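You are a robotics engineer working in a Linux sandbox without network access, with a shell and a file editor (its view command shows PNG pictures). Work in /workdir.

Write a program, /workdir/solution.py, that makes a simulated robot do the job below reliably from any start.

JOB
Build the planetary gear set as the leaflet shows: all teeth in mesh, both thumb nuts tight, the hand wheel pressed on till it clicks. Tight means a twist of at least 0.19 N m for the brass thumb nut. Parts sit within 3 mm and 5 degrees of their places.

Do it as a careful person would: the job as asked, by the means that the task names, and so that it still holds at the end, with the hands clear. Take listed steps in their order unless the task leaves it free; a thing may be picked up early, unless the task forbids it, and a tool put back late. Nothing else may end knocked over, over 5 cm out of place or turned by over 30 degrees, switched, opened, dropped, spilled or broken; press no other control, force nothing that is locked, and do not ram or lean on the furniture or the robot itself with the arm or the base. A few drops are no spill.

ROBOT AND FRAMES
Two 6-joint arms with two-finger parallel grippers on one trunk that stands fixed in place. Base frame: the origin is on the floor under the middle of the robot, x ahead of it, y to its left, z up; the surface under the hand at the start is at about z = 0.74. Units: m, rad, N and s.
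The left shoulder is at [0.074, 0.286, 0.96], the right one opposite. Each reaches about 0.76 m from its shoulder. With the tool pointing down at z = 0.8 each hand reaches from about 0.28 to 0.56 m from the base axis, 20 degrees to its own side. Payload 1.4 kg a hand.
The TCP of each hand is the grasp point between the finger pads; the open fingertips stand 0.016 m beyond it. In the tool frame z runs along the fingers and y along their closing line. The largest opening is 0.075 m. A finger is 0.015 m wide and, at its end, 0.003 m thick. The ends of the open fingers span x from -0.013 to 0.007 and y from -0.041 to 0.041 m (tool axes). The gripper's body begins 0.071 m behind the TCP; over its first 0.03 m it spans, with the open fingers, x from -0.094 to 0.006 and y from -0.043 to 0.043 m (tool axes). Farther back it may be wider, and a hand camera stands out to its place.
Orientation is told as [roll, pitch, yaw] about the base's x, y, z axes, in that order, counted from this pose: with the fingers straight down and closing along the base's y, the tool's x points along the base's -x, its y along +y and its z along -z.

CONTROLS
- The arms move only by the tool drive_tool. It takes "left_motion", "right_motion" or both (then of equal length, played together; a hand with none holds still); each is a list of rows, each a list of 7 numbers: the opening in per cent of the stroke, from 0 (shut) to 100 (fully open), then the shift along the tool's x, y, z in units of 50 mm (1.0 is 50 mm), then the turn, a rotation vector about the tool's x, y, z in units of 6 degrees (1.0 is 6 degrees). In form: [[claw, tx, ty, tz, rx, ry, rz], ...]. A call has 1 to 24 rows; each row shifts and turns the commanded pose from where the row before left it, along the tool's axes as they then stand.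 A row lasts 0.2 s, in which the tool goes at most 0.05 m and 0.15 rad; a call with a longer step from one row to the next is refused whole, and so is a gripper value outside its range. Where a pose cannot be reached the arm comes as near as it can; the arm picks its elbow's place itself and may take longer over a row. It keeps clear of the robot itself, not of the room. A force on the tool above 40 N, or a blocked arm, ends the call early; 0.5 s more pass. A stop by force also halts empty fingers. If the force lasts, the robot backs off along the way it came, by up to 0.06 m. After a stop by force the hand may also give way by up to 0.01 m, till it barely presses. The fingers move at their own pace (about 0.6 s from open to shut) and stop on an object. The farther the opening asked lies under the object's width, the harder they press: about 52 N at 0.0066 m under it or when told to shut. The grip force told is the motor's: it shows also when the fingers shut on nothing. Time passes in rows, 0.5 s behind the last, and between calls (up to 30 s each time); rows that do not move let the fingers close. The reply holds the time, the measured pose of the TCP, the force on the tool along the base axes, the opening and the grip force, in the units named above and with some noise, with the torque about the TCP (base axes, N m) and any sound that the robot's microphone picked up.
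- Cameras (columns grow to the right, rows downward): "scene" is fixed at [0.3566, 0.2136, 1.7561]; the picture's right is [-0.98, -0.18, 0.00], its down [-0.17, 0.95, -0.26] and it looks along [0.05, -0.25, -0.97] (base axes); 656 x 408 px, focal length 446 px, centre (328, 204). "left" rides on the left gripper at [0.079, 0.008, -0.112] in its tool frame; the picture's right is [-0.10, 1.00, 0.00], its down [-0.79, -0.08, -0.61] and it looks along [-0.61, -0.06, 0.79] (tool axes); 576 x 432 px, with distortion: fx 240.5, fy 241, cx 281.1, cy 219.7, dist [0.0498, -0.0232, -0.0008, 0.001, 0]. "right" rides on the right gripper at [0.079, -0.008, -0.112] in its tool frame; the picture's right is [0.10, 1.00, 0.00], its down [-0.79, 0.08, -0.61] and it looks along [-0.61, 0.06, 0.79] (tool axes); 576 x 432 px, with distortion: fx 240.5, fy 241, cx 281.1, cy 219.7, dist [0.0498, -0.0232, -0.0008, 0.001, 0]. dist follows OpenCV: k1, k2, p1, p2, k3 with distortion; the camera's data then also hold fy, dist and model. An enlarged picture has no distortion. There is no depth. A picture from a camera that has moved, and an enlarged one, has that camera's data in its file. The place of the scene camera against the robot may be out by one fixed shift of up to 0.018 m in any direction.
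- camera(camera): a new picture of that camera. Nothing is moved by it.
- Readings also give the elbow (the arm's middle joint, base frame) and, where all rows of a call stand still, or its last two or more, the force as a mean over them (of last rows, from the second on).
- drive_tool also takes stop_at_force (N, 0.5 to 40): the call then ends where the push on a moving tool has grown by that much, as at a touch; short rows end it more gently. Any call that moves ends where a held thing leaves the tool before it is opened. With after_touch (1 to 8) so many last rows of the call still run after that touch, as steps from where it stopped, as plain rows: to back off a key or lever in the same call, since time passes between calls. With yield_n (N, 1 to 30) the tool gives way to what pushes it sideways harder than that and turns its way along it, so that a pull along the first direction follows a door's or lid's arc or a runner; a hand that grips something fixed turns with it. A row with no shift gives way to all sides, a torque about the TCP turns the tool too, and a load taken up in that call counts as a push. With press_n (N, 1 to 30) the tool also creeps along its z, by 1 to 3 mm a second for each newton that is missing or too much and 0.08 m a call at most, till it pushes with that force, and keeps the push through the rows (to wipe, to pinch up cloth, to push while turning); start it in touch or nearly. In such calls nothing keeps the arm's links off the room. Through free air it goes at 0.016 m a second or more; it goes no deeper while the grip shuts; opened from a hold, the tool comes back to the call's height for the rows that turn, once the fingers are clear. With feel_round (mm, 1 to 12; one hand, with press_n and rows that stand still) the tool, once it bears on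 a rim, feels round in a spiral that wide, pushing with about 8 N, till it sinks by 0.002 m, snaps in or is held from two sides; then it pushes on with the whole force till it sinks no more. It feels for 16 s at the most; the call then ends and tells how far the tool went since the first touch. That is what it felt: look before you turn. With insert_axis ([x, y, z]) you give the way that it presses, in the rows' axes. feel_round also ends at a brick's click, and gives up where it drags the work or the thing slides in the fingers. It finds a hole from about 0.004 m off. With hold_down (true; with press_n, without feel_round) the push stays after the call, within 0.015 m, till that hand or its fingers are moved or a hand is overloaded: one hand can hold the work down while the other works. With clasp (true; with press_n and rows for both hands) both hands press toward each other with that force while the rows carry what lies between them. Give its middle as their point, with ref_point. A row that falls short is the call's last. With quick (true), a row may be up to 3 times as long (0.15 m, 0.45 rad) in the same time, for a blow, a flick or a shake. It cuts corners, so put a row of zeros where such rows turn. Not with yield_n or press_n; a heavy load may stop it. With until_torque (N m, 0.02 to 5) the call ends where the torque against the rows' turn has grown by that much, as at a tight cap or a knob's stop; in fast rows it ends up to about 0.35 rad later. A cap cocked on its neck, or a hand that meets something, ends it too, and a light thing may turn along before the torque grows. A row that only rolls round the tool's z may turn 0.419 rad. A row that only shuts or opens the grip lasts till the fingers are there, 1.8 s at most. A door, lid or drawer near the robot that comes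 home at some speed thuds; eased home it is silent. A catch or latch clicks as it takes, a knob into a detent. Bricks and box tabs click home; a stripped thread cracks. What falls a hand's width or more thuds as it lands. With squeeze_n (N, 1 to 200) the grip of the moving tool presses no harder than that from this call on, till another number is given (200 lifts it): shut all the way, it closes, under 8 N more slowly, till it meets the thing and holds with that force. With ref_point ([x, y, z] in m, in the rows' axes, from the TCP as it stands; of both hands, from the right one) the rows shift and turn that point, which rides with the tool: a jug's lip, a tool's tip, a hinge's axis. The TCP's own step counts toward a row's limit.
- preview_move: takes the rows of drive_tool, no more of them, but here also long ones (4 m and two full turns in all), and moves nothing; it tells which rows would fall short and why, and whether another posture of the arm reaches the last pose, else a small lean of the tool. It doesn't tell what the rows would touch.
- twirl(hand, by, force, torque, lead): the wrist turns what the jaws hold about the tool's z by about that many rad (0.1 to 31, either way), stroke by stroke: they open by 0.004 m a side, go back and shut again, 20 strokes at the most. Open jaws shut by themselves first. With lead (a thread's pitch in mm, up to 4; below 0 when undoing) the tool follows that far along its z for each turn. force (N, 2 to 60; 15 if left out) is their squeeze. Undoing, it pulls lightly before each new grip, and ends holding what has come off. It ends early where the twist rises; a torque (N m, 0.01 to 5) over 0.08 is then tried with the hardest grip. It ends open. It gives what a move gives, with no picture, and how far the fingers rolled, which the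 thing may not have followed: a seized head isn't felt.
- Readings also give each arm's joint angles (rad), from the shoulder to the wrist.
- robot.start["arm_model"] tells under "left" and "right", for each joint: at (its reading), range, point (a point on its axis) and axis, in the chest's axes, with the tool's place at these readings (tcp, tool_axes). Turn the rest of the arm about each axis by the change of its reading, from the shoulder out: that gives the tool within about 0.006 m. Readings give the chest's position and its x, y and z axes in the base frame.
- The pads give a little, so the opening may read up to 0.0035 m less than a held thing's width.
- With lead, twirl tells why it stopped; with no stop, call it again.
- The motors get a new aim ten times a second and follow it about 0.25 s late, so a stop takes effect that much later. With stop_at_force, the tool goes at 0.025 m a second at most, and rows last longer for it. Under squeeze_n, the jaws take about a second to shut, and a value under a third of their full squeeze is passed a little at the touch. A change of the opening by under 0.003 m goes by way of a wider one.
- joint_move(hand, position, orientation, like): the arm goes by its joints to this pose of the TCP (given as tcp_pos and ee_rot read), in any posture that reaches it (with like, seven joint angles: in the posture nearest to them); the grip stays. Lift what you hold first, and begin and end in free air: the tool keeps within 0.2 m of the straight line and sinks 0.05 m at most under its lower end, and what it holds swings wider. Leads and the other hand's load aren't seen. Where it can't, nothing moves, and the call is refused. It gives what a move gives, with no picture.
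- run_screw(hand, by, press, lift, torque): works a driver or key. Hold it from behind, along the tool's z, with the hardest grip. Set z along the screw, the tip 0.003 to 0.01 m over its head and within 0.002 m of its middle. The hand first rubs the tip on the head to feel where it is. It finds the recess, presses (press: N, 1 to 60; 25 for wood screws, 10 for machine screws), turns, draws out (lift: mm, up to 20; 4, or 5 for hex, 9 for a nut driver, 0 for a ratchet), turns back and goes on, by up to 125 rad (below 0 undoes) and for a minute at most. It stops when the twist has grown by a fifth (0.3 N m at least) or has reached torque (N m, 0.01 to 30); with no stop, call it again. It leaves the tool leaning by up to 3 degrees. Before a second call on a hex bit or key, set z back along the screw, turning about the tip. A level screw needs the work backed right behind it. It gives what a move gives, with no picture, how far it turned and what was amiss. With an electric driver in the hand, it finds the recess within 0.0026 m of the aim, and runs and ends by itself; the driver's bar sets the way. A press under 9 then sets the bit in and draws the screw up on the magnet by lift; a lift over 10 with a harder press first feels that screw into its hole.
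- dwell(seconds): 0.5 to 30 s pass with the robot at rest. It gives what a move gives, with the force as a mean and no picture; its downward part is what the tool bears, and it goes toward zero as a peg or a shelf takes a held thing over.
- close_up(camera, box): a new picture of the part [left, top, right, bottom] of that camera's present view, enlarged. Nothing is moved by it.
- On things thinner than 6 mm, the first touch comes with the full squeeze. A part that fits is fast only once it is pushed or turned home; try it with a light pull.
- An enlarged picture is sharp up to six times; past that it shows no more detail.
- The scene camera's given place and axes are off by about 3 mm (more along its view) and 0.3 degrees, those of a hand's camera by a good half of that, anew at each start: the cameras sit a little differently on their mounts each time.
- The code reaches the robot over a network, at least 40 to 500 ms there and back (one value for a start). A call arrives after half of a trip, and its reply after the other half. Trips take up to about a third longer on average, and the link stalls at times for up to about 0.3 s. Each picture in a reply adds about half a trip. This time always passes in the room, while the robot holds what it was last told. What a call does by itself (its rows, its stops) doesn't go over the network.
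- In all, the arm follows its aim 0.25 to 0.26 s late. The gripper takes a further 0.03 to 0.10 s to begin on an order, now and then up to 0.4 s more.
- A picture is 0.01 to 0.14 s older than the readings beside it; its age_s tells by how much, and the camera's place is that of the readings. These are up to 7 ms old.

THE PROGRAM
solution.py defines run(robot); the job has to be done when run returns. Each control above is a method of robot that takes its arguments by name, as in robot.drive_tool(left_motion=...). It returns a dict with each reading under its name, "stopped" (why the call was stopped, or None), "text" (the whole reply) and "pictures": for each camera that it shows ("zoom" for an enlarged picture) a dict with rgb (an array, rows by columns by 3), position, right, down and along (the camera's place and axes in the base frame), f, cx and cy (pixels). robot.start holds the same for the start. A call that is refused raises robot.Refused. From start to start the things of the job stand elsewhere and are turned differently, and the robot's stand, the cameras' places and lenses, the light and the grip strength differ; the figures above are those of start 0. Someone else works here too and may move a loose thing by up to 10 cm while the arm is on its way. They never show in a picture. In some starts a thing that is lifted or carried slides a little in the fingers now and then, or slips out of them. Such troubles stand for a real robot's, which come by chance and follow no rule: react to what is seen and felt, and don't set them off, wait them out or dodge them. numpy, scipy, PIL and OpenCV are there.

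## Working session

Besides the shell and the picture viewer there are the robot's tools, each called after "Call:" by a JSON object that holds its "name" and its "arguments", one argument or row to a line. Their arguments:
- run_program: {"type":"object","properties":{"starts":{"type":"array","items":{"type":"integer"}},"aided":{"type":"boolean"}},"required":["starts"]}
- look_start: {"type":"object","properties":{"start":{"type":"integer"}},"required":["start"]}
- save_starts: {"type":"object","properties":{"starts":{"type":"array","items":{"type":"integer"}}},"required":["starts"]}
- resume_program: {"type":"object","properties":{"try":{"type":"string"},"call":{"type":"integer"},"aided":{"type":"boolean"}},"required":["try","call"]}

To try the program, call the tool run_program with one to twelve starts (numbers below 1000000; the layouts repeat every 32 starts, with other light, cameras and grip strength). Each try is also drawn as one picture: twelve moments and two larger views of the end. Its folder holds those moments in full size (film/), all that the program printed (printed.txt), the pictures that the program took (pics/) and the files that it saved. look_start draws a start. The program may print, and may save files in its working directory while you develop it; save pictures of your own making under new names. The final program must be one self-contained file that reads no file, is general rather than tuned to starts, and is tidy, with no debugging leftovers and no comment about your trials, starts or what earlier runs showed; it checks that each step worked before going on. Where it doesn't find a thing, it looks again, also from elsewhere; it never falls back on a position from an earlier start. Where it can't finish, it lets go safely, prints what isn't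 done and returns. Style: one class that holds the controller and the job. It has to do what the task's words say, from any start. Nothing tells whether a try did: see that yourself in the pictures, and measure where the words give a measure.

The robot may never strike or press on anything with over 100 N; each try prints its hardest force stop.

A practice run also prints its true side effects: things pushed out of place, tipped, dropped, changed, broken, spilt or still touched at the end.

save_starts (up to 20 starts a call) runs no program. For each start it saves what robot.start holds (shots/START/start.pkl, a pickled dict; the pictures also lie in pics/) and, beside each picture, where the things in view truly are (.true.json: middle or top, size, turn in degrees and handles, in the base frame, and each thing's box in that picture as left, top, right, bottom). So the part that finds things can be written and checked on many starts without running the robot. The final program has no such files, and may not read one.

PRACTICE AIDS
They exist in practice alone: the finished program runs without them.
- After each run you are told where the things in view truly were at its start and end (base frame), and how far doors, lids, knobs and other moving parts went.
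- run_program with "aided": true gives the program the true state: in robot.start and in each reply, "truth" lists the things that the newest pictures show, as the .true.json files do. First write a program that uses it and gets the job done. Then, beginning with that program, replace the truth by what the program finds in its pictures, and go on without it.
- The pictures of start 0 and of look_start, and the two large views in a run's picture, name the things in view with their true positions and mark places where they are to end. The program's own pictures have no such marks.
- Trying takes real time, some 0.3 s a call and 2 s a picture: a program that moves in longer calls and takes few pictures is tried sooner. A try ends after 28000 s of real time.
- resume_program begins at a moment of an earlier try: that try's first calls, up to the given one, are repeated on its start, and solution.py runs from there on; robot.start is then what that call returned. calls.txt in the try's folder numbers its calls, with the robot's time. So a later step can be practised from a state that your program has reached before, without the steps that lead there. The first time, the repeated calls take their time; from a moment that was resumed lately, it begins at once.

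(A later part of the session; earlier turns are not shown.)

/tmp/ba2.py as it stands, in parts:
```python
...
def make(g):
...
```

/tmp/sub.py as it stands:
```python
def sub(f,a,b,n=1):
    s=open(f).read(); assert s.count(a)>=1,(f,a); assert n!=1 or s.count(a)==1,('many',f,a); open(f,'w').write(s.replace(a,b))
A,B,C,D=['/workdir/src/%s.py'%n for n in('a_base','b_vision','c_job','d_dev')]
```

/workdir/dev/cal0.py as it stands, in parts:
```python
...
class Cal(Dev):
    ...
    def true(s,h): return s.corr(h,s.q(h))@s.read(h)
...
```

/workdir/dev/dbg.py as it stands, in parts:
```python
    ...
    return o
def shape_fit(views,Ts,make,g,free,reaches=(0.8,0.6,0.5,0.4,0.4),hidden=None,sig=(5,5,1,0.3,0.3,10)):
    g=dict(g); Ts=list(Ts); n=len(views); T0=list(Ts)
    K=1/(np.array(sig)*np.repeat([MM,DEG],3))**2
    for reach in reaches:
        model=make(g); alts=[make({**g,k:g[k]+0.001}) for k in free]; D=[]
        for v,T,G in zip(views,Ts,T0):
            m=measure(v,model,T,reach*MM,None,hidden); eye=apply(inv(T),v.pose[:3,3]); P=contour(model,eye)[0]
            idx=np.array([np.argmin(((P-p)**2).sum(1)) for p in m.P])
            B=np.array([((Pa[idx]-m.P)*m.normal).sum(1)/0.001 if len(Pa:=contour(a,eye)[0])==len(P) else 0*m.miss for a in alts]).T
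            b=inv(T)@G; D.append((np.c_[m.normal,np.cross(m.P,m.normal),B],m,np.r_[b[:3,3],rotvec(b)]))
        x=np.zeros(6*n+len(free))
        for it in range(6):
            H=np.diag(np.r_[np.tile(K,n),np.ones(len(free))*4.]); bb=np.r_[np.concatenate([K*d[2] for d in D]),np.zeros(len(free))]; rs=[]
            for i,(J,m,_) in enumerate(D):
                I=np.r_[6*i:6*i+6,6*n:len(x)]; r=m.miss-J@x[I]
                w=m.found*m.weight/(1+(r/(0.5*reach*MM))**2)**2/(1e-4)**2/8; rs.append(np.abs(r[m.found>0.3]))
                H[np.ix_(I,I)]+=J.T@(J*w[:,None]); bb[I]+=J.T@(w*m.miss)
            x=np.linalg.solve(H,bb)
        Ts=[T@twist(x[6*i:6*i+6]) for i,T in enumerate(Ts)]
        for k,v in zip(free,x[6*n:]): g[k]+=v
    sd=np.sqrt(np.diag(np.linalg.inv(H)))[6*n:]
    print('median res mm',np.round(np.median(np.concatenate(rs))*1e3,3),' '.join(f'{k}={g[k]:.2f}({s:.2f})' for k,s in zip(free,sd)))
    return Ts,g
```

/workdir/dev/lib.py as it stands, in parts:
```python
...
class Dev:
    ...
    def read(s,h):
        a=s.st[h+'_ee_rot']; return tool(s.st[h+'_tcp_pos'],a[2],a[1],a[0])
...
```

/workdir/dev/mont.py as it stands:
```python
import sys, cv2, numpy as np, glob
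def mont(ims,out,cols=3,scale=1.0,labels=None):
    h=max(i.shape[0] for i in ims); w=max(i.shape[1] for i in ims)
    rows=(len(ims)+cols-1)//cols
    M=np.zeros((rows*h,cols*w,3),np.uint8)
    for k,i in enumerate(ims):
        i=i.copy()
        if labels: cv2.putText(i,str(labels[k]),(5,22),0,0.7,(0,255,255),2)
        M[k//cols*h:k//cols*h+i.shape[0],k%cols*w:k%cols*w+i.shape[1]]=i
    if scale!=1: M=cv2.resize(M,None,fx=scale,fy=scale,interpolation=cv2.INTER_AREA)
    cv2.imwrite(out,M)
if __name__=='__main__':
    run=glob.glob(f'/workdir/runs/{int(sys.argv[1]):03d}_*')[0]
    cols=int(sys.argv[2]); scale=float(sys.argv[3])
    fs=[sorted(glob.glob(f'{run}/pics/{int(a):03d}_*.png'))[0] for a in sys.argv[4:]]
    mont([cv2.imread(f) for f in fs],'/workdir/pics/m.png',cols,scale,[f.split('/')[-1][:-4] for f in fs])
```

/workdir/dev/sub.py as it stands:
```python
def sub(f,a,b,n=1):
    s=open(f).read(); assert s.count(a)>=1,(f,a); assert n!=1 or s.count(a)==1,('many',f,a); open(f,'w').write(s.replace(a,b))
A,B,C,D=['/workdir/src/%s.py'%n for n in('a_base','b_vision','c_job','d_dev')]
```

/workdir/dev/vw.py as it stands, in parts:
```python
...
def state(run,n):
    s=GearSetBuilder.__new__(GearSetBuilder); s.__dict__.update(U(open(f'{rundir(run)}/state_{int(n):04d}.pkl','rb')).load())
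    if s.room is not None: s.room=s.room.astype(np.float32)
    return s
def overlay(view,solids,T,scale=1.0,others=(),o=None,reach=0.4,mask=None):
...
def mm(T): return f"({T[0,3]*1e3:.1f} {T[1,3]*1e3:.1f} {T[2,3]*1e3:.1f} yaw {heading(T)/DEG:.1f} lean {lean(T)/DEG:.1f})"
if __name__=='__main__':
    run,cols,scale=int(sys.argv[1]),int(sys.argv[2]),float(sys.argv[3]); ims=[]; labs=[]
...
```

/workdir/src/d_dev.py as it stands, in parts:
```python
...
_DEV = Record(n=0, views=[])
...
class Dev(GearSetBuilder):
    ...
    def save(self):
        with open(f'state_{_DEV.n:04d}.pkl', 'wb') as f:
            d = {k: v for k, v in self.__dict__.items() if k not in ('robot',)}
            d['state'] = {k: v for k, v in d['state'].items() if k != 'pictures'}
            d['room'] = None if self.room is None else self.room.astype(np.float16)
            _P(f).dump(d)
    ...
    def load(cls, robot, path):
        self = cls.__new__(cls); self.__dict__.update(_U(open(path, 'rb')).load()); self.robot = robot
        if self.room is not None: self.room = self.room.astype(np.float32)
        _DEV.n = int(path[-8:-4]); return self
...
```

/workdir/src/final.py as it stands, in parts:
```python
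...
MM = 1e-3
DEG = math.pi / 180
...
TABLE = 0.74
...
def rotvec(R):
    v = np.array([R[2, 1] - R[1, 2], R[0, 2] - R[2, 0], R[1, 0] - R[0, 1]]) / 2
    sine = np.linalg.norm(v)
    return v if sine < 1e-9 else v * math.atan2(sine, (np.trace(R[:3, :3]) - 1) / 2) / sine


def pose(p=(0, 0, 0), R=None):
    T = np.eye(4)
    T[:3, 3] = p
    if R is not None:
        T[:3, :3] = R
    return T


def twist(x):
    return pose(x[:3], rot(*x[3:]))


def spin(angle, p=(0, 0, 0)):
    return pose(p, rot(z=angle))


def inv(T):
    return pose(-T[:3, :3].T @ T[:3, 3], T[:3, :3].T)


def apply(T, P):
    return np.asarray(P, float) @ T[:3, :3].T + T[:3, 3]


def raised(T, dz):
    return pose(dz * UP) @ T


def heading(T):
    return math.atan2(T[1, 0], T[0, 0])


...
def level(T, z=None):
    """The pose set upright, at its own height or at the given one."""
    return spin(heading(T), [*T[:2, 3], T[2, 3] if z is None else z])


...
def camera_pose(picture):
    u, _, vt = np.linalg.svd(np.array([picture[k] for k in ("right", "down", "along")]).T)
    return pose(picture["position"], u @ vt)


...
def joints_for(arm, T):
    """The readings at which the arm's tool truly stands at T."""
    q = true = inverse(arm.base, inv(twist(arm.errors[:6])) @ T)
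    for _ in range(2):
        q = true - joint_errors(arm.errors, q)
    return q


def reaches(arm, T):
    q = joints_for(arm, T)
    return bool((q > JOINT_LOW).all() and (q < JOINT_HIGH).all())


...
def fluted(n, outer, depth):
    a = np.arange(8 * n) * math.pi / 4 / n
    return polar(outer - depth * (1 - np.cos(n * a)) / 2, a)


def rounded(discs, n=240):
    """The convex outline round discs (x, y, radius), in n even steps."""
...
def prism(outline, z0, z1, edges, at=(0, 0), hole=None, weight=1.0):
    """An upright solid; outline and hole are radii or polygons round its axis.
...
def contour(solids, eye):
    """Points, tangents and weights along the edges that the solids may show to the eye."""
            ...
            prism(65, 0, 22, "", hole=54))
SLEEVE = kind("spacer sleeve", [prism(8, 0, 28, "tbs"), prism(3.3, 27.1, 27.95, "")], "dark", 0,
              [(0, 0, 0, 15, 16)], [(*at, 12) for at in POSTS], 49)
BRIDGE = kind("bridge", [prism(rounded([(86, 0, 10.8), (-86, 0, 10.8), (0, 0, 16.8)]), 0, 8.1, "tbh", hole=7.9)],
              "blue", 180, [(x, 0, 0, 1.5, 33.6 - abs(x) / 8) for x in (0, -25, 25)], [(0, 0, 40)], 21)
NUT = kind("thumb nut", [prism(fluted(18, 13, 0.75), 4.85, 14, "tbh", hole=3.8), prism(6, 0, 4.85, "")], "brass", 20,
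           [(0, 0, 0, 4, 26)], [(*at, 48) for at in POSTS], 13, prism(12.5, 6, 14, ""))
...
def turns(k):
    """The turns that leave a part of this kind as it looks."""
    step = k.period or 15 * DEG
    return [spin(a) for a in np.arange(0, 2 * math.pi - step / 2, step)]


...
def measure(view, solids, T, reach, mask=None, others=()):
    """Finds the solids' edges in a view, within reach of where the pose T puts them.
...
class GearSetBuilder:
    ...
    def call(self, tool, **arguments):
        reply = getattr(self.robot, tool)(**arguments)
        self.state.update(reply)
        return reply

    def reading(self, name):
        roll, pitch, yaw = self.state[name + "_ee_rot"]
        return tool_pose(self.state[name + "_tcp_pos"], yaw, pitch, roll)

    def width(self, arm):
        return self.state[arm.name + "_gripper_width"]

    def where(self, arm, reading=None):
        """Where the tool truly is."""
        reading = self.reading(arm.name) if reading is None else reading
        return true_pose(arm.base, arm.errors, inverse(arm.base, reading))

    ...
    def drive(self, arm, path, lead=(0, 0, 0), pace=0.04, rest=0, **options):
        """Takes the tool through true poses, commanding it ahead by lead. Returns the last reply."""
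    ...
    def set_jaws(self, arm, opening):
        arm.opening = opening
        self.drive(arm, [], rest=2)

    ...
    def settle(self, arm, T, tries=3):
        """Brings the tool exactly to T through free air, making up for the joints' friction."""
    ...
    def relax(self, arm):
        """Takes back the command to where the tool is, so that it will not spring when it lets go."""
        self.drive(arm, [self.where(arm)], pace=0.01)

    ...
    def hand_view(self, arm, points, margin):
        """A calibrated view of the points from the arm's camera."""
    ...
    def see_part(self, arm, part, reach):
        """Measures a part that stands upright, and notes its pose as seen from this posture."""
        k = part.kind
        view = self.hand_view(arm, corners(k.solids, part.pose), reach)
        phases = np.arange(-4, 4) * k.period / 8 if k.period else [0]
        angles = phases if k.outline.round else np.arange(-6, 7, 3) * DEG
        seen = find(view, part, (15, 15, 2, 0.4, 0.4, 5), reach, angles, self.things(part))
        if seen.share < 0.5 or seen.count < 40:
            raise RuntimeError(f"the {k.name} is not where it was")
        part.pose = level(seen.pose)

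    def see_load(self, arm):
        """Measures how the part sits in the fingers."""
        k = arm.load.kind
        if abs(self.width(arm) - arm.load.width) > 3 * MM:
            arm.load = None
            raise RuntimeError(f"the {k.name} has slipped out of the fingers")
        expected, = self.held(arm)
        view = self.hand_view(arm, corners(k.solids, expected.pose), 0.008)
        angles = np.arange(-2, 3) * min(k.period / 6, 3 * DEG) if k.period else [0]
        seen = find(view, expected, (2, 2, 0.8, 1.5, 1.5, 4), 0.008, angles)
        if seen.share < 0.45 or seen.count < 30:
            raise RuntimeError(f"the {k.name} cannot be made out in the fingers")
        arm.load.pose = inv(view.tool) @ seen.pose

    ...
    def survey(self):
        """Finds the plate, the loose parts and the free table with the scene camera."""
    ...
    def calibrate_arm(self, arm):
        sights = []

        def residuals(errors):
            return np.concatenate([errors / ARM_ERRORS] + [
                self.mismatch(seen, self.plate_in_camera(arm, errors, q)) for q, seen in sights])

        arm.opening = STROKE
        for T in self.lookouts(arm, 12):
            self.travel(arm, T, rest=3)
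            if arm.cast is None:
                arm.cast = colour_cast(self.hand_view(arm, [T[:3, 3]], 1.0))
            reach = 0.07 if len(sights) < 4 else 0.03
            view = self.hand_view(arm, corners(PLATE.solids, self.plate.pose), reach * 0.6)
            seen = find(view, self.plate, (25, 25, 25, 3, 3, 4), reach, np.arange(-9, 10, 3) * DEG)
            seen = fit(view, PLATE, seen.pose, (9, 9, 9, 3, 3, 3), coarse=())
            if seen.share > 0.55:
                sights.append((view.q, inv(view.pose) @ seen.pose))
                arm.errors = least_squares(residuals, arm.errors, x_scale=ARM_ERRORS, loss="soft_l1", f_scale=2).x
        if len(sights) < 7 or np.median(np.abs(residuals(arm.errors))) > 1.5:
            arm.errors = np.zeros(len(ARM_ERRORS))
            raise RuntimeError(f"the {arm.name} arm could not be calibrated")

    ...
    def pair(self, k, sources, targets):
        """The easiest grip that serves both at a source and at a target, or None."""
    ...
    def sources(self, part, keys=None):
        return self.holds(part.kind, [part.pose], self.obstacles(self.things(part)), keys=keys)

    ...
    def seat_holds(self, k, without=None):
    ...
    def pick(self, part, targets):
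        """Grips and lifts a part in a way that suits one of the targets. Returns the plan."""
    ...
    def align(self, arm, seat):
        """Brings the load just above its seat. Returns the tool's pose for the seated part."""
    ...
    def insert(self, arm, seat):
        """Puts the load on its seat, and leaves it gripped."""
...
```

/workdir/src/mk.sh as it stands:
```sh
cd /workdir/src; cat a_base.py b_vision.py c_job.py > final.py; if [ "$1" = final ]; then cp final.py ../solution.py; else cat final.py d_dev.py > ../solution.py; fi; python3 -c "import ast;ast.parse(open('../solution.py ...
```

```bash
cd /workdir; grep -v survey runs/012_start0/printed.txt | cut -c1-200 | head -130 | grep -v "^   \[.*0\.[89]" | grep -v "check planet"; grep STATE runs/012_start0/printed.txt | tr '\n' ' '
```

```text
STATE 294
[303-304] settle err [ 0.4 -0.3 -0.5] 0.4 lead [-1.  -1.2 -2.5] cpu 0.0
[298-307] pick planet gear right tilt 0 cost 3.1 w 17.0 cpu 0.8
[311-312] settle err [-0.2 -0.1  0.6] 0.3 lead [ 1.1 -1.8 -3.4] cpu 0.0
[314-315] settle err [-0.3 -0.2  0. ] 0.2 lead [ 1.4 -1.6 -3.4] cpu 0.0
[317-321] lower left -1.2 err [ 1.3 -0.  -1.2] 0.2 lead [ 0.1 -1.6 -6.2] F [-0.1, -0.5, 3.1] cpu 0.0
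   check sun gear 0.92 247 [ 0.3  0.2 -0. ] [-0.4  0.3  0.3]
STATE 326
[336-339] settle err [-0.3 -0.  -0.4] 0.4 lead [ 1.4  1.4 -1.7] cpu 0.0
[330-342] pick ring gear left tilt 0 cost 0.5 w 7.2 cpu 2.2
[346-349] settle err [-0.1 -0.3 -0.5] 0.1 lead [ 3.6  1.7 -0.4] cpu 0.0
[351-354] settle err [ 0.1  0.7 -1. ] 0.3 lead [3.  1.6 1.4] cpu 0.0
[356-357] settle err [0.2 0.3 0.2] 0.3 lead [2.8 1.3 1.3] cpu 0.0
[359-363] lower left -0.5 err [ 0.7 -0.3 -0.5] 0.3 lead [ 2.   1.6 -2.3] F [-1.4, 0.5, 2.3] cpu 0.0
   check sun gear 0.89 286 [ 0.1 -0.6  0.5] [ 0.4 -0.1 -0.1]
   check ring gear 0.92 696 [ 0.2  1.1 -0.2] [-0.3 -0.1  0.1]
STATE 368
[378-381] settle err [ 0.4 -0.2 -0.7] 0.5 lead [ 1.3  1.  -2.1] cpu 0.0
[373-384] pick spacer sleeve left tilt 0 cost 3.1 w 14.4 cpu 0.4
[388-389] settle err [ 0.   0.2 -1.2] 0.5 lead [ 1.   2.1 -1.4] cpu 0.0
[391-398] lower left -1.9 err [ 1.1 -1.8 -1.9] 0.3 lead [-0.1  3.9 -3.5] F [-0.1, -0.8, 0.6] cpu 0.0
   check sun gear 0.0 0 [0. 0. 0.] [0. 0. 0.]
   check ring gear 0.93 444 [ 0.9 -0.1 -0.3] [0.2 0.1 0.7]
   check spacer sleeve 0.58 75 [ 0.1  0.2 -0.4] [-0. -0.  0.]
STATE 403
   [410] spacer sleeve 0.75/97 d [ 3.7 -3.1 -4.3] r [-0.  -0.1 -0. ] at (387.0 159.8 735.7 yaw 0.0 lean 0.1)
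[413-415] settle err [ 0.3 -0.3 -0.1] 0.5 lead [-0.8  1.4 -1.6] cpu 0.0
   [418] spacer sleeve 1.00/69 d [-0.4  0.5  0.7] r [0.2 1.2 0. ] at (384.2 161.1 756.2 yaw -30.0 lean 1.8)
[408-418] pick spacer sleeve left tilt 30 cost 9.1 w 14.8 cpu 0.3
[422-425] settle err [-1.   0.4 -1.6] 0.2 lead [ 1.1  0.7 -1. ] cpu 0.0
[427-430] settle err [ 0.4 -0.7  0.5] 0.4 lead [ 1.1  1.4 -0.9] cpu 0.0
[432-435] settle err [ 0.2 -0.3  0.7] 0.2 lead [1.5 0.8 0.4] cpu 0.0
[437-448] lower left -0.1 err [ 1.4 -2.  -0.1] 0.5 lead [ 0.1  2.8 -3.5] F [-0.2, -0.2, -0.2] cpu 0.1
   check sun gear 0.85 134 [ 0.  -0.2  0.1] [ 0.4  0.1 -1.4]
   check ring gear 0.93 359 [ 0.9  0.1 -0.2] [-0.2 -0.2  0.6]
   check spacer sleeve 0.0 0 [0. 0. 0.] [0. 0. 0.]
   check spacer sleeve 0.35 37 [ 0.  -0.2 -0.6] [ 0. -0. -0.]
STATE 453
[463-465] settle err [-0.4  0.2 -1.1] 0.3 lead [-0.7 -1.2 -2.6] cpu 0.0
[458-468] pick bridge right tilt 0 cost 0.4 w 32.9 cpu 0.7
[472-473] settle err [-0.4  0.1 -0.7] 0.5 lead [ 0.2 -2.1 -2.2] cpu 0.0
[475-478] settle err [-0.6 -0.1 -0.3] 0.4 lead [ 1.1 -1.2  2.1] cpu 0.0
[480-482] settle err [ 0.1  0.2 -1.1] 0.4 lead [ 1.6 -1.9  2.4] cpu 0.0
[484-491] lower left 0.6 err [ 1.  -0.4  0.6] 0.3 lead [ 0.7 -1.5 -2.2] F [0.5, -0.1, 0.8] cpu 0.1
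   check sun gear 0.86 96 [-0.   0.2  0.2] [-0.1 -0.1 -0.2]
   check ring gear 0.71 396 [-0.   0.1 -0.5] [-0.1  0.  -1.3]
   check spacer sleeve 0.0 0 [0. 0. 0.] [0. 0. 0.]
   check spacer sleeve 0.0 0 [0. 0. 0.] [0. 0. 0.]
   check bridge 0.86 198 [ 0.2  0.2 -0.7] [-0.   0.2 -0.1]
STATE 496
[501-501] free_spot thumb nut (440.0 -200.0 740.0 yaw 20.0 lean 0.0) cpu 0.3
[506-507] settle err [ 0.3 -0.1  0.5] 0.3 lead [ 0.8 -0.5 -4.2] cpu 0.0
[501-510] pick thumb nut right tilt 20 cost 4.1 w 24.2 cpu 0.3
[513-515] lower left -0.9 err [ 0.6  0.7 -0.9] 0.2 lead [ 1.6 -1.2 -5.1] F [-1.0, -0.6, 2.7] cpu 0.0
STATE 294 STATE 326 STATE 368 STATE 403 STATE 453 STATE 496 STATE 518 
```

View /workdir/runs/012_start0/film.png

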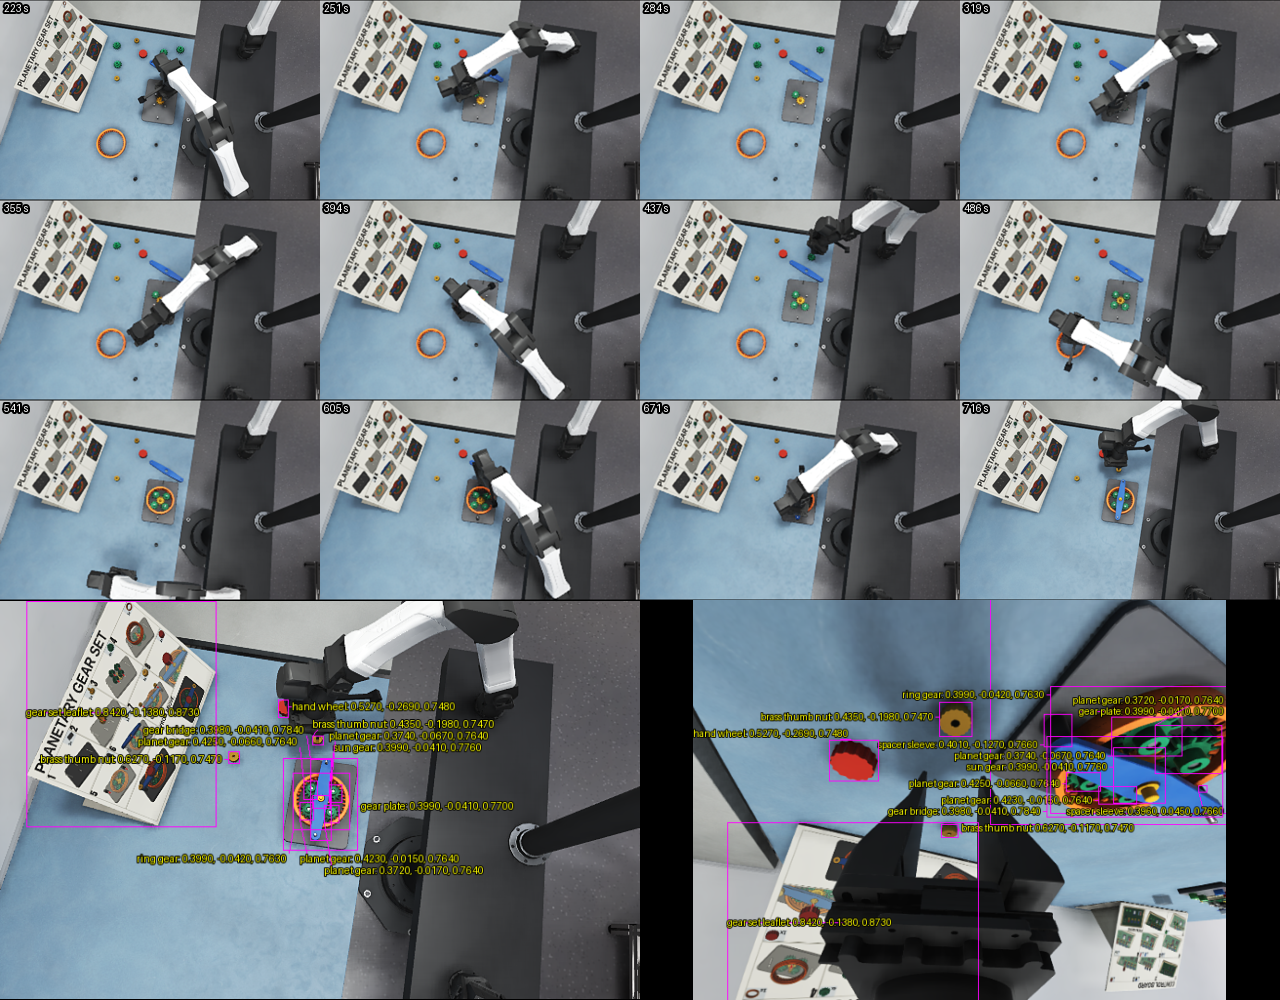

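```bash
cd /workdir; cat > src/cfg.py <<'EOF'
STATE='/workdir/runs/012_start0/state_0518.pkl'
def main(d):
    d.survey()
    k=NUT
    targets=d.seat_holds(k)
    parts=[p for p in d.loose if p.kind is k]
    plans=[(plan.cost,i) for i,p in enumerate(parts) if (plan:=d.pair(k,d.sources(p,targets),targets))]
    plate=d.plate.pose
    plan=d.pick(parts[min(plans)[1]],targets)
    seat=inv(plate)@plan.target
    arm=plan.arm
    # most anticlockwise reachable
    opts=[seat@t for t in turns(k) if reaches(arm,d.plate.pose@seat@t@inv(arm.load.pose))]
    print([round(joints_for(arm,d.plate.pose@s@inv(arm.load.pose))[5],2) for s in opts])
    seat=max(opts,key=lambda s:joints_for(arm,d.plate.pose@s@inv(arm.load.pose))[5])
    T=d.align(arm,seat)
    r0=d.reading(arm.name)
    for i in range(3):
        v=d.hand_view(arm,[T[:3,3]],0.02); print('pic',(v.tool-d.where(arm))[:3,3]*1e3)
    for i in range(3):
        d.call('dwell',seconds=0.5); print('dwell',(d.reading(arm.name)-r0)[:3,3]*1e3)
        v=d.hand_view(arm,[T[:3,3]],0.02); print('pic',(v.tool-d.where(arm))[:3,3]*1e3)
    d.T=T; d.seat=seat; d.armi=d.arms.index(arm) if False else [a is arm for a in d.arms].index(True)
    d.save(); print('STATE',_DEV.n)
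    lead=d.lead(arm)
    for h in (13,10,7,4,1,-2):
        d.drive(arm,[raised(T,h*MM)],lead,pace=0.002,rest=3)
        print(h,(d.where(arm)-T)[:3,3]*1e3,d.state[arm.name+'_contact_force'],d.state[arm.name+'_moment'])
    d.see_load(arm)
    d.save(); print('STATE',_DEV.n)
EOF
sh src/mk.sh
```

```text
(no output)
```

Call:
{"name": "resume_program", "arguments": {
  "try": "012_start0",
  "call": 518
}}

```text
start 0: the program ran to its end; ended at 757 s after 41 calls; force stops 0; side effects: gears nut is still touched; picture: runs/013_start0/film.png
truly, at the start (base frame, m): gear plate middle [0.478, -0.077, 0.77], turned 70.0 degrees; sun gear middle [0.441, 0.101, 0.764], turned 158.0 degrees; planet gear middle [0.426, -0.295, 0.752], turned -76.0 degrees; planet gear middle [0.641, -0.191, 0.752], turned -30.0 degrees; planet gear middle [0.346, -0.325, 0.752], turned -142.0 degrees; planet gear middle [0.668, -0.292, 0.752], turned -38.0 degrees; ring gear middle [0.582, 0.19, 0.751], turned 152.0 degrees; spacer sleeve middle [0.445, 0.32, 0.754], turned 40.0 degrees; spacer sleeve middle [0.382, 0.163, 0.754], turned 104.0 degrees; gear bridge middle [0.32, -0.161, 0.744], turned -83.0 degrees; brass thumb nut middle [0.573, -0.335, 0.747], turned -37.0 degrees; brass thumb nut middle [0.627, -0.117, 0.747], turned -166.0 degrees; hand wheel middle [0.527, -0.269, 0.748], turned -8.0 degrees
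truly, at the end (base frame, m): gear plate middle [0.398, -0.041, 0.77], turned 92.0 degrees; sun gear middle [0.398, -0.041, 0.776], turned 59.0 degrees; planet gear middle [0.424, -0.065, 0.764], turned -42.0 degrees; planet gear middle [0.423, -0.015, 0.764], turned 78.0 degrees; planet gear middle [0.372, -0.016, 0.764], turned -99.0 degrees; planet gear middle [0.374, -0.067, 0.764], turned 19.0 degrees; ring gear middle [0.398, -0.042, 0.763], turned 162.0 degrees; spacer sleeve middle [0.401, -0.127, 0.766], turned 75.0 degrees; gear bridge middle [0.398, -0.041, 0.784], turned -89.0 degrees; brass thumb nut middle [0.401, -0.127, 0.801], turned 109.0 degrees; brass thumb nut middle [0.627, -0.117, 0.747], turned -166.0 degrees; hand wheel middle [0.527, -0.269, 0.748], turned -8.0 degrees; gear set leaflet middle [0.842, -0.138, 0.873], turned -95.0 degrees
[518-522] survey (401.3 -41.4 740.0 yaw 92.0 lean 0.0) th(438,-200|1.00) ha(532,-273|0.99) th(633,-118|0.98) cpu 0.7
   [524] thumb nut 0.96/220 d [ 1.6  1.2 -3. ] r [-0.1  0.3  0.1] at (440.1 -199.1 737.0 yaw 0.1 lean 0.3)
   [527] thumb nut 0.97/224 d [-0.3  0.   0.3] r [-0.2  0.4 -0.2] at (439.8 -199.0 737.4 yaw 19.9 lean 0.4)
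[527-529] settle err [-0.1  0.1 -0.3] 0.1 lead [ 0.1 -2.9 -2.9] cpu 0.0
   [532] thumb nut 0.99/153 d [ 0.1 -1.1  0.1] r [-0.1  0.7  0.1] at (437.8 -199.5 753.8 yaw 20.1 lean 1.3)
[522-532] pick thumb nut right tilt 0 cost 0.1 w 24.5 cpu 0.3
[np.float64(0.12), np.float64(0.43), np.float64(0.75), np.float64(1.08), np.float64(1.42), np.float64(1.77), np.float64(-1.87), np.float64(-1.51), np.float64(-1.17), np.float64(-0.84), np.float64(-0.52), np.float64(-0.2)]
   [534] thumb nut 0.97/150 d [-1.4 -0.2  0.7] r [ 0.  0. -0.] at (400.7 -127.9 815.5 yaw 131.5 lean 0.4)
   [535] plate 0.83/171 d [0.8 1.8 0.8] r [ 0.1 -0.  -0. ] at (402.0 -39.7 740.8 yaw 92.0 lean 0.1)
[536-538] settle err [-0.  -0.1 -1. ] 0.2 lead [ 1.9 -1.7 -1.4] cpu 0.0
   [539] thumb nut 0.99/153 d [-1.7 -0.3  0.4] r [ 0.  -0.2  0. ] at (403.3 -126.0 804.1 yaw 132.0 lean 0.4)
   [540] plate 0.85/164 d [ 1.  -1.4  0.3] r [ 0.2 -0.1 -0.3] at (403.1 -41.1 740.3 yaw 91.7 lean 0.2)
[540-541] settle err [-0.5 -0.2 -0.8] 0.1 lead [ 2.3 -1.5 -1. ] cpu 0.0
   [542] thumb nut 1.00/155 d [-1.6 -0.1  0.3] r [ 0.  -0.1 -0.1] at (403.7 -127.5 803.7 yaw 131.6 lean 0.4)
   [543] plate 0.85/152 d [-0.   0.1  0.3] r [ 0.1 -0.   0. ] at (403.0 -41.0 740.3 yaw 91.7 lean 0.1)
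pic [-1.6  0.   0.2]
pic [-1.6  0.   0.2]
pic [-1.6  0.   0.1]
dwell [0.  0.1 0. ]
pic [-1.6 -0.1  0.1]
dwell [ 0.   0.  -0.1]
pic [-1.6 -0.1  0.2]
dwell [ 0.   0.  -0.1]
pic [-1.6 -0.1  0.2]
STATE 552
13 [ 0.3  0.2 14.1] [-0.6, 0.1, -0.6] [-0.04, 0.02, 0.0]
10 [ 1.   0.6 11.9] [-0.2, 0.5, -0.5] [-0.01, 0.03, 0.0]
7 [0.9 0.8 9.6] [-0.4, 0.0, 0.0] [0.02, 0.0, -0.01]
4 [0.7 0.2 5.7] [-0.8, 0.2, 0.8] [0.02, -0.02, 0.01]
1 [0.7 0.  3.9] [-0.9, -0.6, 1.4] [0.14, -0.3, -0.04]
-2 [ 0.6 -0.1  3.6] [-1.0, 0.4, 2.8] [0.11, -0.13, 0.05]
   [559] thumb nut 0.99/154 d [-1.7 -0.1  0.4] r [-0.2  0.7  0.2] at (404.6 -127.3 792.3 yaw 131.6 lean 0.7)
STATE 559
```

```bash
cd /workdir; python3 - <<'EOF'
import json,glob
j=json.load(open(glob.glob('shots/0/pics/*scene.true.json')[0]))
for t in (j if isinstance(j,list) else j.get('things',j)): print({k:v for k,v in t.items() if k not in('box',)})
EOF
cat runs/01[0-3]_start0/printed.txt | grep -E "^   \[" | grep -E " 7[34][0-9]\.[0-9] yaw" | grep -v plate | awk '{print $2,$3}' FS='[][]' | paste - <(cat runs/01[0-3]_start0/printed.txt | grep -E "^   \[" | grep -E " 7[34][0-9]\.[0-9] yaw" | grep -v plate | sed 's/.* at //')
```

```text
{'name': 'gear plate', 'centre': [0.478, -0.077, 0.77], 'size': [0.208, 0.152, 0.061], 'yaw': 70.0, 'tilt': 0, 'foot_top_z': [0.74, 0.801]}
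{'name': 'sun gear', 'centre': [0.441, 0.101, 0.764], 'size': [0.041, 0.041, 0.048], 'yaw': 158.0, 'tilt': 0, 'foot_top_z': [0.74, 0.788]}
{'name': 'planet gear', 'centre': [0.426, -0.295, 0.752], 'size': [0.041, 0.041, 0.024], 'yaw': -76.0, 'tilt': 0, 'foot_top_z': [0.74, 0.764]}
{'name': 'planet gear', 'centre': [0.641, -0.191, 0.752], 'size': [0.041, 0.041, 0.024], 'yaw': -30.0, 'tilt': 0, 'foot_top_z': [0.74, 0.764]}
{'name': 'planet gear', 'centre': [0.346, -0.325, 0.752], 'size': [0.041, 0.041, 0.024], 'yaw': -142.0, 'tilt': 0, 'foot_top_z': [0.74, 0.764]}
{'name': 'planet gear', 'centre': [0.668, -0.292, 0.752], 'size': [0.041, 0.041, 0.024], 'yaw': -38.0, 'tilt': 0, 'foot_top_z': [0.74, 0.764]}
{'name': 'ring gear', 'centre': [0.582, 0.19, 0.751], 'size': [0.13, 0.13, 0.022], 'yaw': 152.0, 'tilt': 0, 'foot_top_z': [0.74, 0.762]}
{'name': 'spacer sleeve', 'centre': [0.445, 0.32, 0.754], 'size': [0.016, 0.016, 0.028], 'yaw': 40.0, 'tilt': 0, 'foot_top_z': [0.74, 0.768]}
{'name': 'spacer sleeve', 'centre': [0.382, 0.163, 0.754], 'size': [0.016, 0.016, 0.028], 'yaw': 104.0, 'tilt': 0, 'foot_top_z': [0.74, 0.768]}
{'name': 'gear bridge', 'centre': [0.32, -0.161, 0.744], 'size': [0.194, 0.034, 0.008], 'yaw': -83.0, 'tilt': 0, 'foot_top_z': [0.74, 0.748]}
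{'name': 'brass thumb nut', 'centre': [0.573, -0.335, 0.747], 'size': [0.026, 0.026, 0.014], 'yaw': -37.0, 'tilt': 0, 'foot_top_z': [0.74, 0.754]}
{'name': 'brass thumb nut', 'centre': [0.627, -0.117, 0.747], 'size': [0.026, 0.026, 0.014], 'yaw': -166.0, 'tilt': 0, 'foot_top_z': [0.74, 0.754]}
{'name': 'hand wheel', 'centre': [0.527, -0.269, 0.748], 'size': [0.042, 0.042, 0.016], 'yaw': -8.0, 'tilt': 0, 'foot_top_z': [0.74, 0.756]}
69  bridge 0.83/234 d 	(323.0 -160.4 734.6 yaw 97.1 lean 0.1)
72  bridge 0.92/249 d 	(323.2 -160.7 736.9 yaw 97.0 lean 1.0)
111  sun gear 0.90/337 d 	(443.3 101.2 740.4 yaw 8.2 lean 0.4)
114  sun gear 0.96/326 d 	(443.3 100.4 739.4 yaw -51.9 lean 0.3)
141  planet gear 0.93/329 d 	(430.4 -296.2 739.5 yaw -15.3 lean 0.1)
144  planet gear 0.95/298 d 	(430.3 -295.6 739.7 yaw -15.2 lean 0.2)
185  planet gear 0.92/326 d 	(350.1 -327.3 739.6 yaw 8.4 lean 0.2)
188  planet gear 0.96/300 d 	(349.9 -326.9 739.9 yaw -21.5 lean 0.2)
222  planet gear 0.95/287 d 	(644.1 -190.6 737.9 yaw 0.2 lean 0.2)
225  planet gear 0.89/268 d 	(643.5 -189.8 737.7 yaw 0.3 lean 0.2)
246  planet gear 0.92/323 d 	(463.9 145.4 739.6 yaw 0.2 lean 0.1)
249  planet gear 0.93/300 d 	(463.8 145.9 739.2 yaw -29.8 lean 0.2)
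277  planet gear 0.92/277 d 	(672.1 -291.8 738.0 yaw -7.5 lean 0.3)
280  planet gear 0.89/264 d 	(671.3 -290.6 737.8 yaw -7.4 lean 0.2)
300  planet gear 0.89/316 d 	(387.5 -279.2 739.9 yaw -0.5 lean 0.2)
303  planet gear 0.93/295 d 	(387.1 -278.7 739.6 yaw -0.5 lean 0.3)
333  ring gear 0.89/765 d 	(585.0 189.9 739.5 yaw -3.3 lean 0.2)
336  ring gear 0.91/730 d 	(584.9 190.3 739.2 yaw -93.3 lean 0.2)
375  spacer sleeve 0.81/105 d 	(448.8 320.4 735.6 yaw -0.0 lean 0.3)
378  spacer sleeve 0.86/111 d 	(448.3 320.0 736.4 yaw -0.0 lean 0.1)
410  spacer sleeve 0.75/97 d 	(387.0 159.8 735.7 yaw 0.0 lean 0.1)
413  spacer sleeve 0.83/108 d 	(386.6 160.0 737.7 yaw -30.0 lean 0.0)
460  bridge 0.93/288 d 	(400.6 -199.7 738.1 yaw 157.4 lean 0.2)
463  bridge 0.92/249 d 	(400.7 -199.0 738.2 yaw -22.4 lean 0.2)
503  thumb nut 0.99/229 d 	(579.7 -335.6 736.6 yaw 5.8 lean 0.3)
506  thumb nut 0.99/230 d 	(579.5 -334.9 737.2 yaw -14.1 lean 0.2)
524  thumb nut 0.96/220 d 	(440.1 -199.1 737.0 yaw 0.1 lean 0.3)
527  thumb nut 0.97/224 d 	(439.8 -199.0 737.4 yaw 19.9 lean 0.4)
```

```bash
cd /workdir; cat >> dev/vw.py <<'EOF'
def shape_fit(views,Ts,make,g,free,reaches=(0.8,0.6,0.5,0.4,0.4),others=None,sig=(5,5,0.05,0.1,0.1,10),Gs=None):
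    g=dict(g); Ts=list(Ts); n=len(views); T0=list(Gs or Ts); others=others or [()]*n
    K=1/(np.array(sig)*np.repeat([MM,DEG],3))**2
    for reach in reaches:
        model=make(g); alts=[make({**g,k:g[k]+0.001}) for k in free]; D=[]
        for v,T,G,o in zip(views,Ts,T0,others):
            m=measure(v,model,T,reach*MM,None,o); eye=apply(inv(T),v.pose[:3,3]); P=contour(model,eye)[0]
            idx=np.array([np.argmin(((P-p)**2).sum(1)) for p in m.P])
            B=np.array([((Pa[idx]-m.P)*m.normal).sum(1)/0.001 if len(Pa:=contour(a,eye)[0])==len(P) else 0*m.miss for a in alts]).T
            b=inv(T)@G; D.append((np.c_[m.normal,np.cross(m.P,m.normal),B],m,np.r_[b[:3,3],rotvec(b)]))
        x=np.zeros(6*n+len(free))
        for it in range(6):
            H=np.diag(np.r_[np.tile(K,n),np.ones(len(free))*4.]); bb=np.r_[np.concatenate([K*d[2] for d in D]),np.zeros(len(free))]; rs=[]
            for i,(J,m,_) in enumerate(D):
                I=np.r_[6*i:6*i+6,6*n:len(x)]; r=m.miss-J@x[I]
                w=m.found*m.weight/(1+(r/(0.5*reach*MM))**2)**2/(1e-4)**2/8; rs.append(np.abs(r[m.found>0.3]))
                H[np.ix_(I,I)]+=J.T@(J*w[:,None]); bb[I]+=J.T@(w*m.miss)
            x=np.linalg.solve(H,bb)
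        Ts=[T@twist(x[6*i:6*i+6]) for i,T in enumerate(Ts)]
        for k,v in zip(free,x[6*n:]): g[k]+=v
    sd=np.sqrt(np.diag(np.linalg.inv(H)))[6*n:]
    print('median res mm',np.round(np.median(np.concatenate(rs))*1e3,3),' '.join(f'{k}={g[k]:.2f}({s:.2f})' for k,s in zip(free,sd)))
    return Ts,g
def on_table(v,T,z=TABLE):
    e=v.pose[:3,3]; p=T[:3,3]; return level(pose(e+(p-e)*(z-e[2])/(p[2]-e[2]),T[:3,:3]))
EOF
python3 - <<'EOF'
s=open('/workdir/dev/vw.py').read()
i=s.index("if __name__"); j=s.index("def shape_fit")
open('/workdir/dev/vw.py','w').write(s[:i]+s[j:]+s[i:j])
EOF
cat > /tmp/t3.py <<'EOF'
import sys; sys.path.insert(0,'/workdir/dev')
from vw import *
ims=[]
def go(calls,make,g,z=TABLE-0.0003):
    L=[load(*c) for c in calls]; V=[l[0] for l in L]; Ts=[on_table(l[0],l[1][-1].pose,z) for l in L]
    Ts,g=shape_fit(V,Ts,make,g,list(g))
    for v,T in list(zip(V,Ts))[-2:]: ims.append(overlay(v,make(g),T))
go([(12,503),(12,506),(13,524),(13,527)],lambda g:[prism(fluted(18,g['r'],g['d']),g['z0'],g['z1'],"tbh",hole=g['h']),prism(6,0,4.85,"")],dict(r=13,d=.75,z0=4.85,z1=14,h=3.8))
go([(12,375),(12,378),(12,410),(12,413)],lambda g:[prism(g['r'],0,g['z1'],"tbs"),prism(3.3,27.1,27.95,"")],dict(r=8,z1=28.1))
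go([(10,69),(10,72),(12,460),(12,463)],lambda g:[prism(rounded([(g['l'],0,g['a']),(-g['l'],0,g['a']),(0,0,g['b'])]),0,g['z1'],"tbh",hole=g['h'])],dict(l=86,a=10.8,b=16.8,z1=8.1,h=7.9))
mont(ims,'/workdir/pics/m.png',3)
EOF
python3 /tmp/t3.py
```

```text
median res mm 0.039 r=12.87(0.03) d=0.75(0.03) z0=3.39(0.32) z1=12.56(0.29) h=3.76(0.04)
median res mm 0.08 r=7.82(0.02) z1=27.33(0.10)
median res mm 0.122 l=85.54(0.19) a=10.65(0.04) b=16.46(0.04) z1=8.77(0.32) h=8.00(0.50)
```

View /workdir/pics/m.png

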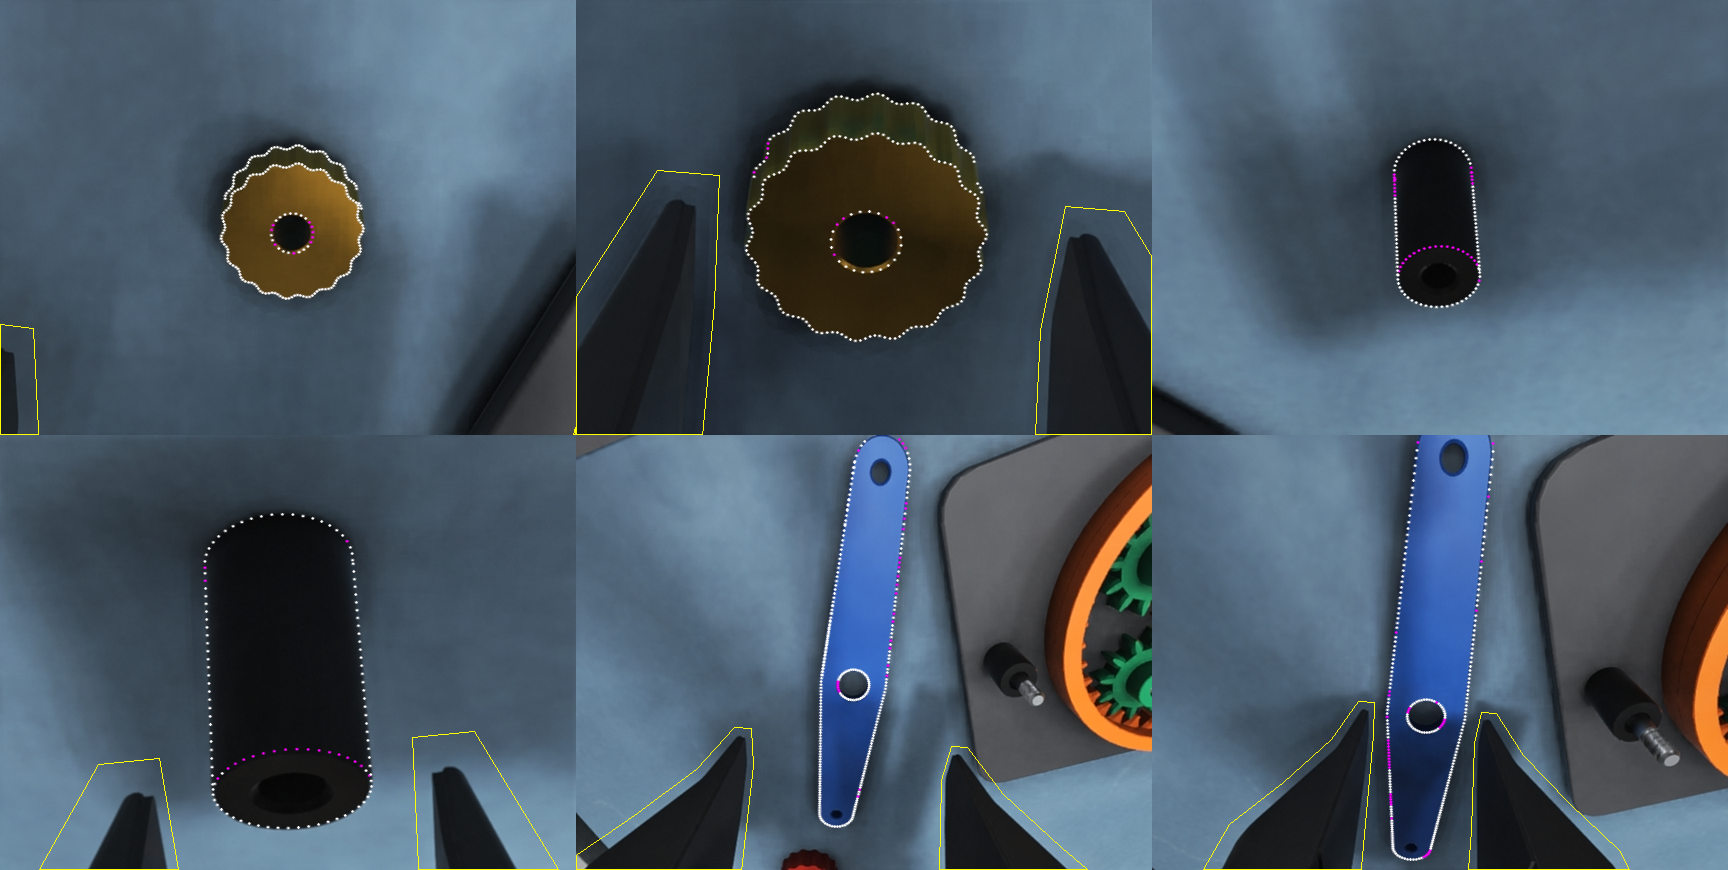

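```bash
cd /workdir; python3 - <<'EOF'
import sys; sys.path.insert(0,'dev')
from sub import *
sub(A,'prism(8, 0, 28, "tbs"), prism(3.3, 27.1, 27.95, "")','prism(7.85, 0, 27.7, "tbs"), prism(3.3, 27.1, 27.65, "")')
sub(A,'[(86, 0, 10.8), (-86, 0, 10.8), (0, 0, 16.8)]','[(86, 0, 10.6), (-86, 0, 10.6), (0, 0, 16.6)]')
sub(A,'fluted(18, 13, 0.75), 4.85, 14, "tbh", hole=3.8','fluted(18, 12.8, 0.75), 4.9, 14, "tbh", hole=3.75')
sub(C,"(15, 15, 2, 0.4, 0.4, 5)","(15, 15, 1, 0.4, 0.4, 5)")
sub(C,"(2, 2, 0.8, 1.5, 1.5, 4)","(2, 2, 0.5, 1.5, 1.5, 4)")
sub(C,'''            if arm.cast is None:
                arm.cast =''','''            if arm.cast is None:
                picture = self.call("camera", camera=arm.name)["pictures"][arm.name]
                arm.mount = inv(self.reading(arm.name)) @ camera_pose(picture)
                arm.cast =''')
EOF
cat > src/cfg.py <<'EOF'
STATE='/workdir/runs/013_start0/state_0559.pkl'
def main(d):
    arm=d.arms[d.armi]; T=d.T
    axis=pose((T@arm.load.pose)[:3,3]+[0.0016,0,0]*np.array(0))
    def rep(tag):
        w=d.where(arm); print(tag,'z',round((w-T)[2,3]*1e3,1),'yaw',round(heading(w)/DEG),'lead',d.lead(arm)*1e3,'F',d.state[arm.name+'_contact_force'],'M',d.state[arm.name+'_moment'],'w',round(d.width(arm)*1e3,1))
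    def about(a,h): return raised(axis@spin(-a)@inv(axis)@T,h)
    for stroke in range(5):
        h=(d.where(arm)-T)[2,3]
        for a in np.linspace(0,3.3,4)[1:]:
            r=d.drive(arm,[about(b,h-6*MM) for b in np.linspace(a-1.1,a,9)[1:]],rest=2); rep(f'turn {a:.1f}')
        d.see_load(arm)
        h=(d.where(arm)-T)[2,3]
        d.relax(arm); d.set_jaws(arm,0.036); rep('open')
        d.drive(arm,[about(b,h-1*MM) for b in np.linspace(3.3,0,24)[1:]],rest=1); rep('back')
        nut=Record(kind=NUT,pose=raised(d.plate.pose@d.seat,h))
        d.see_part(arm,nut,0.006)
        d.settle(arm,about(0,h))
        d.set_jaws(arm,0); rep('shut')
        arm.load.pose=inv(d.where(arm))@nut.pose
        d.save(); print('STATE',_DEV.n)
EOF
sh src/mk.sh
```

```text
(no output)
```

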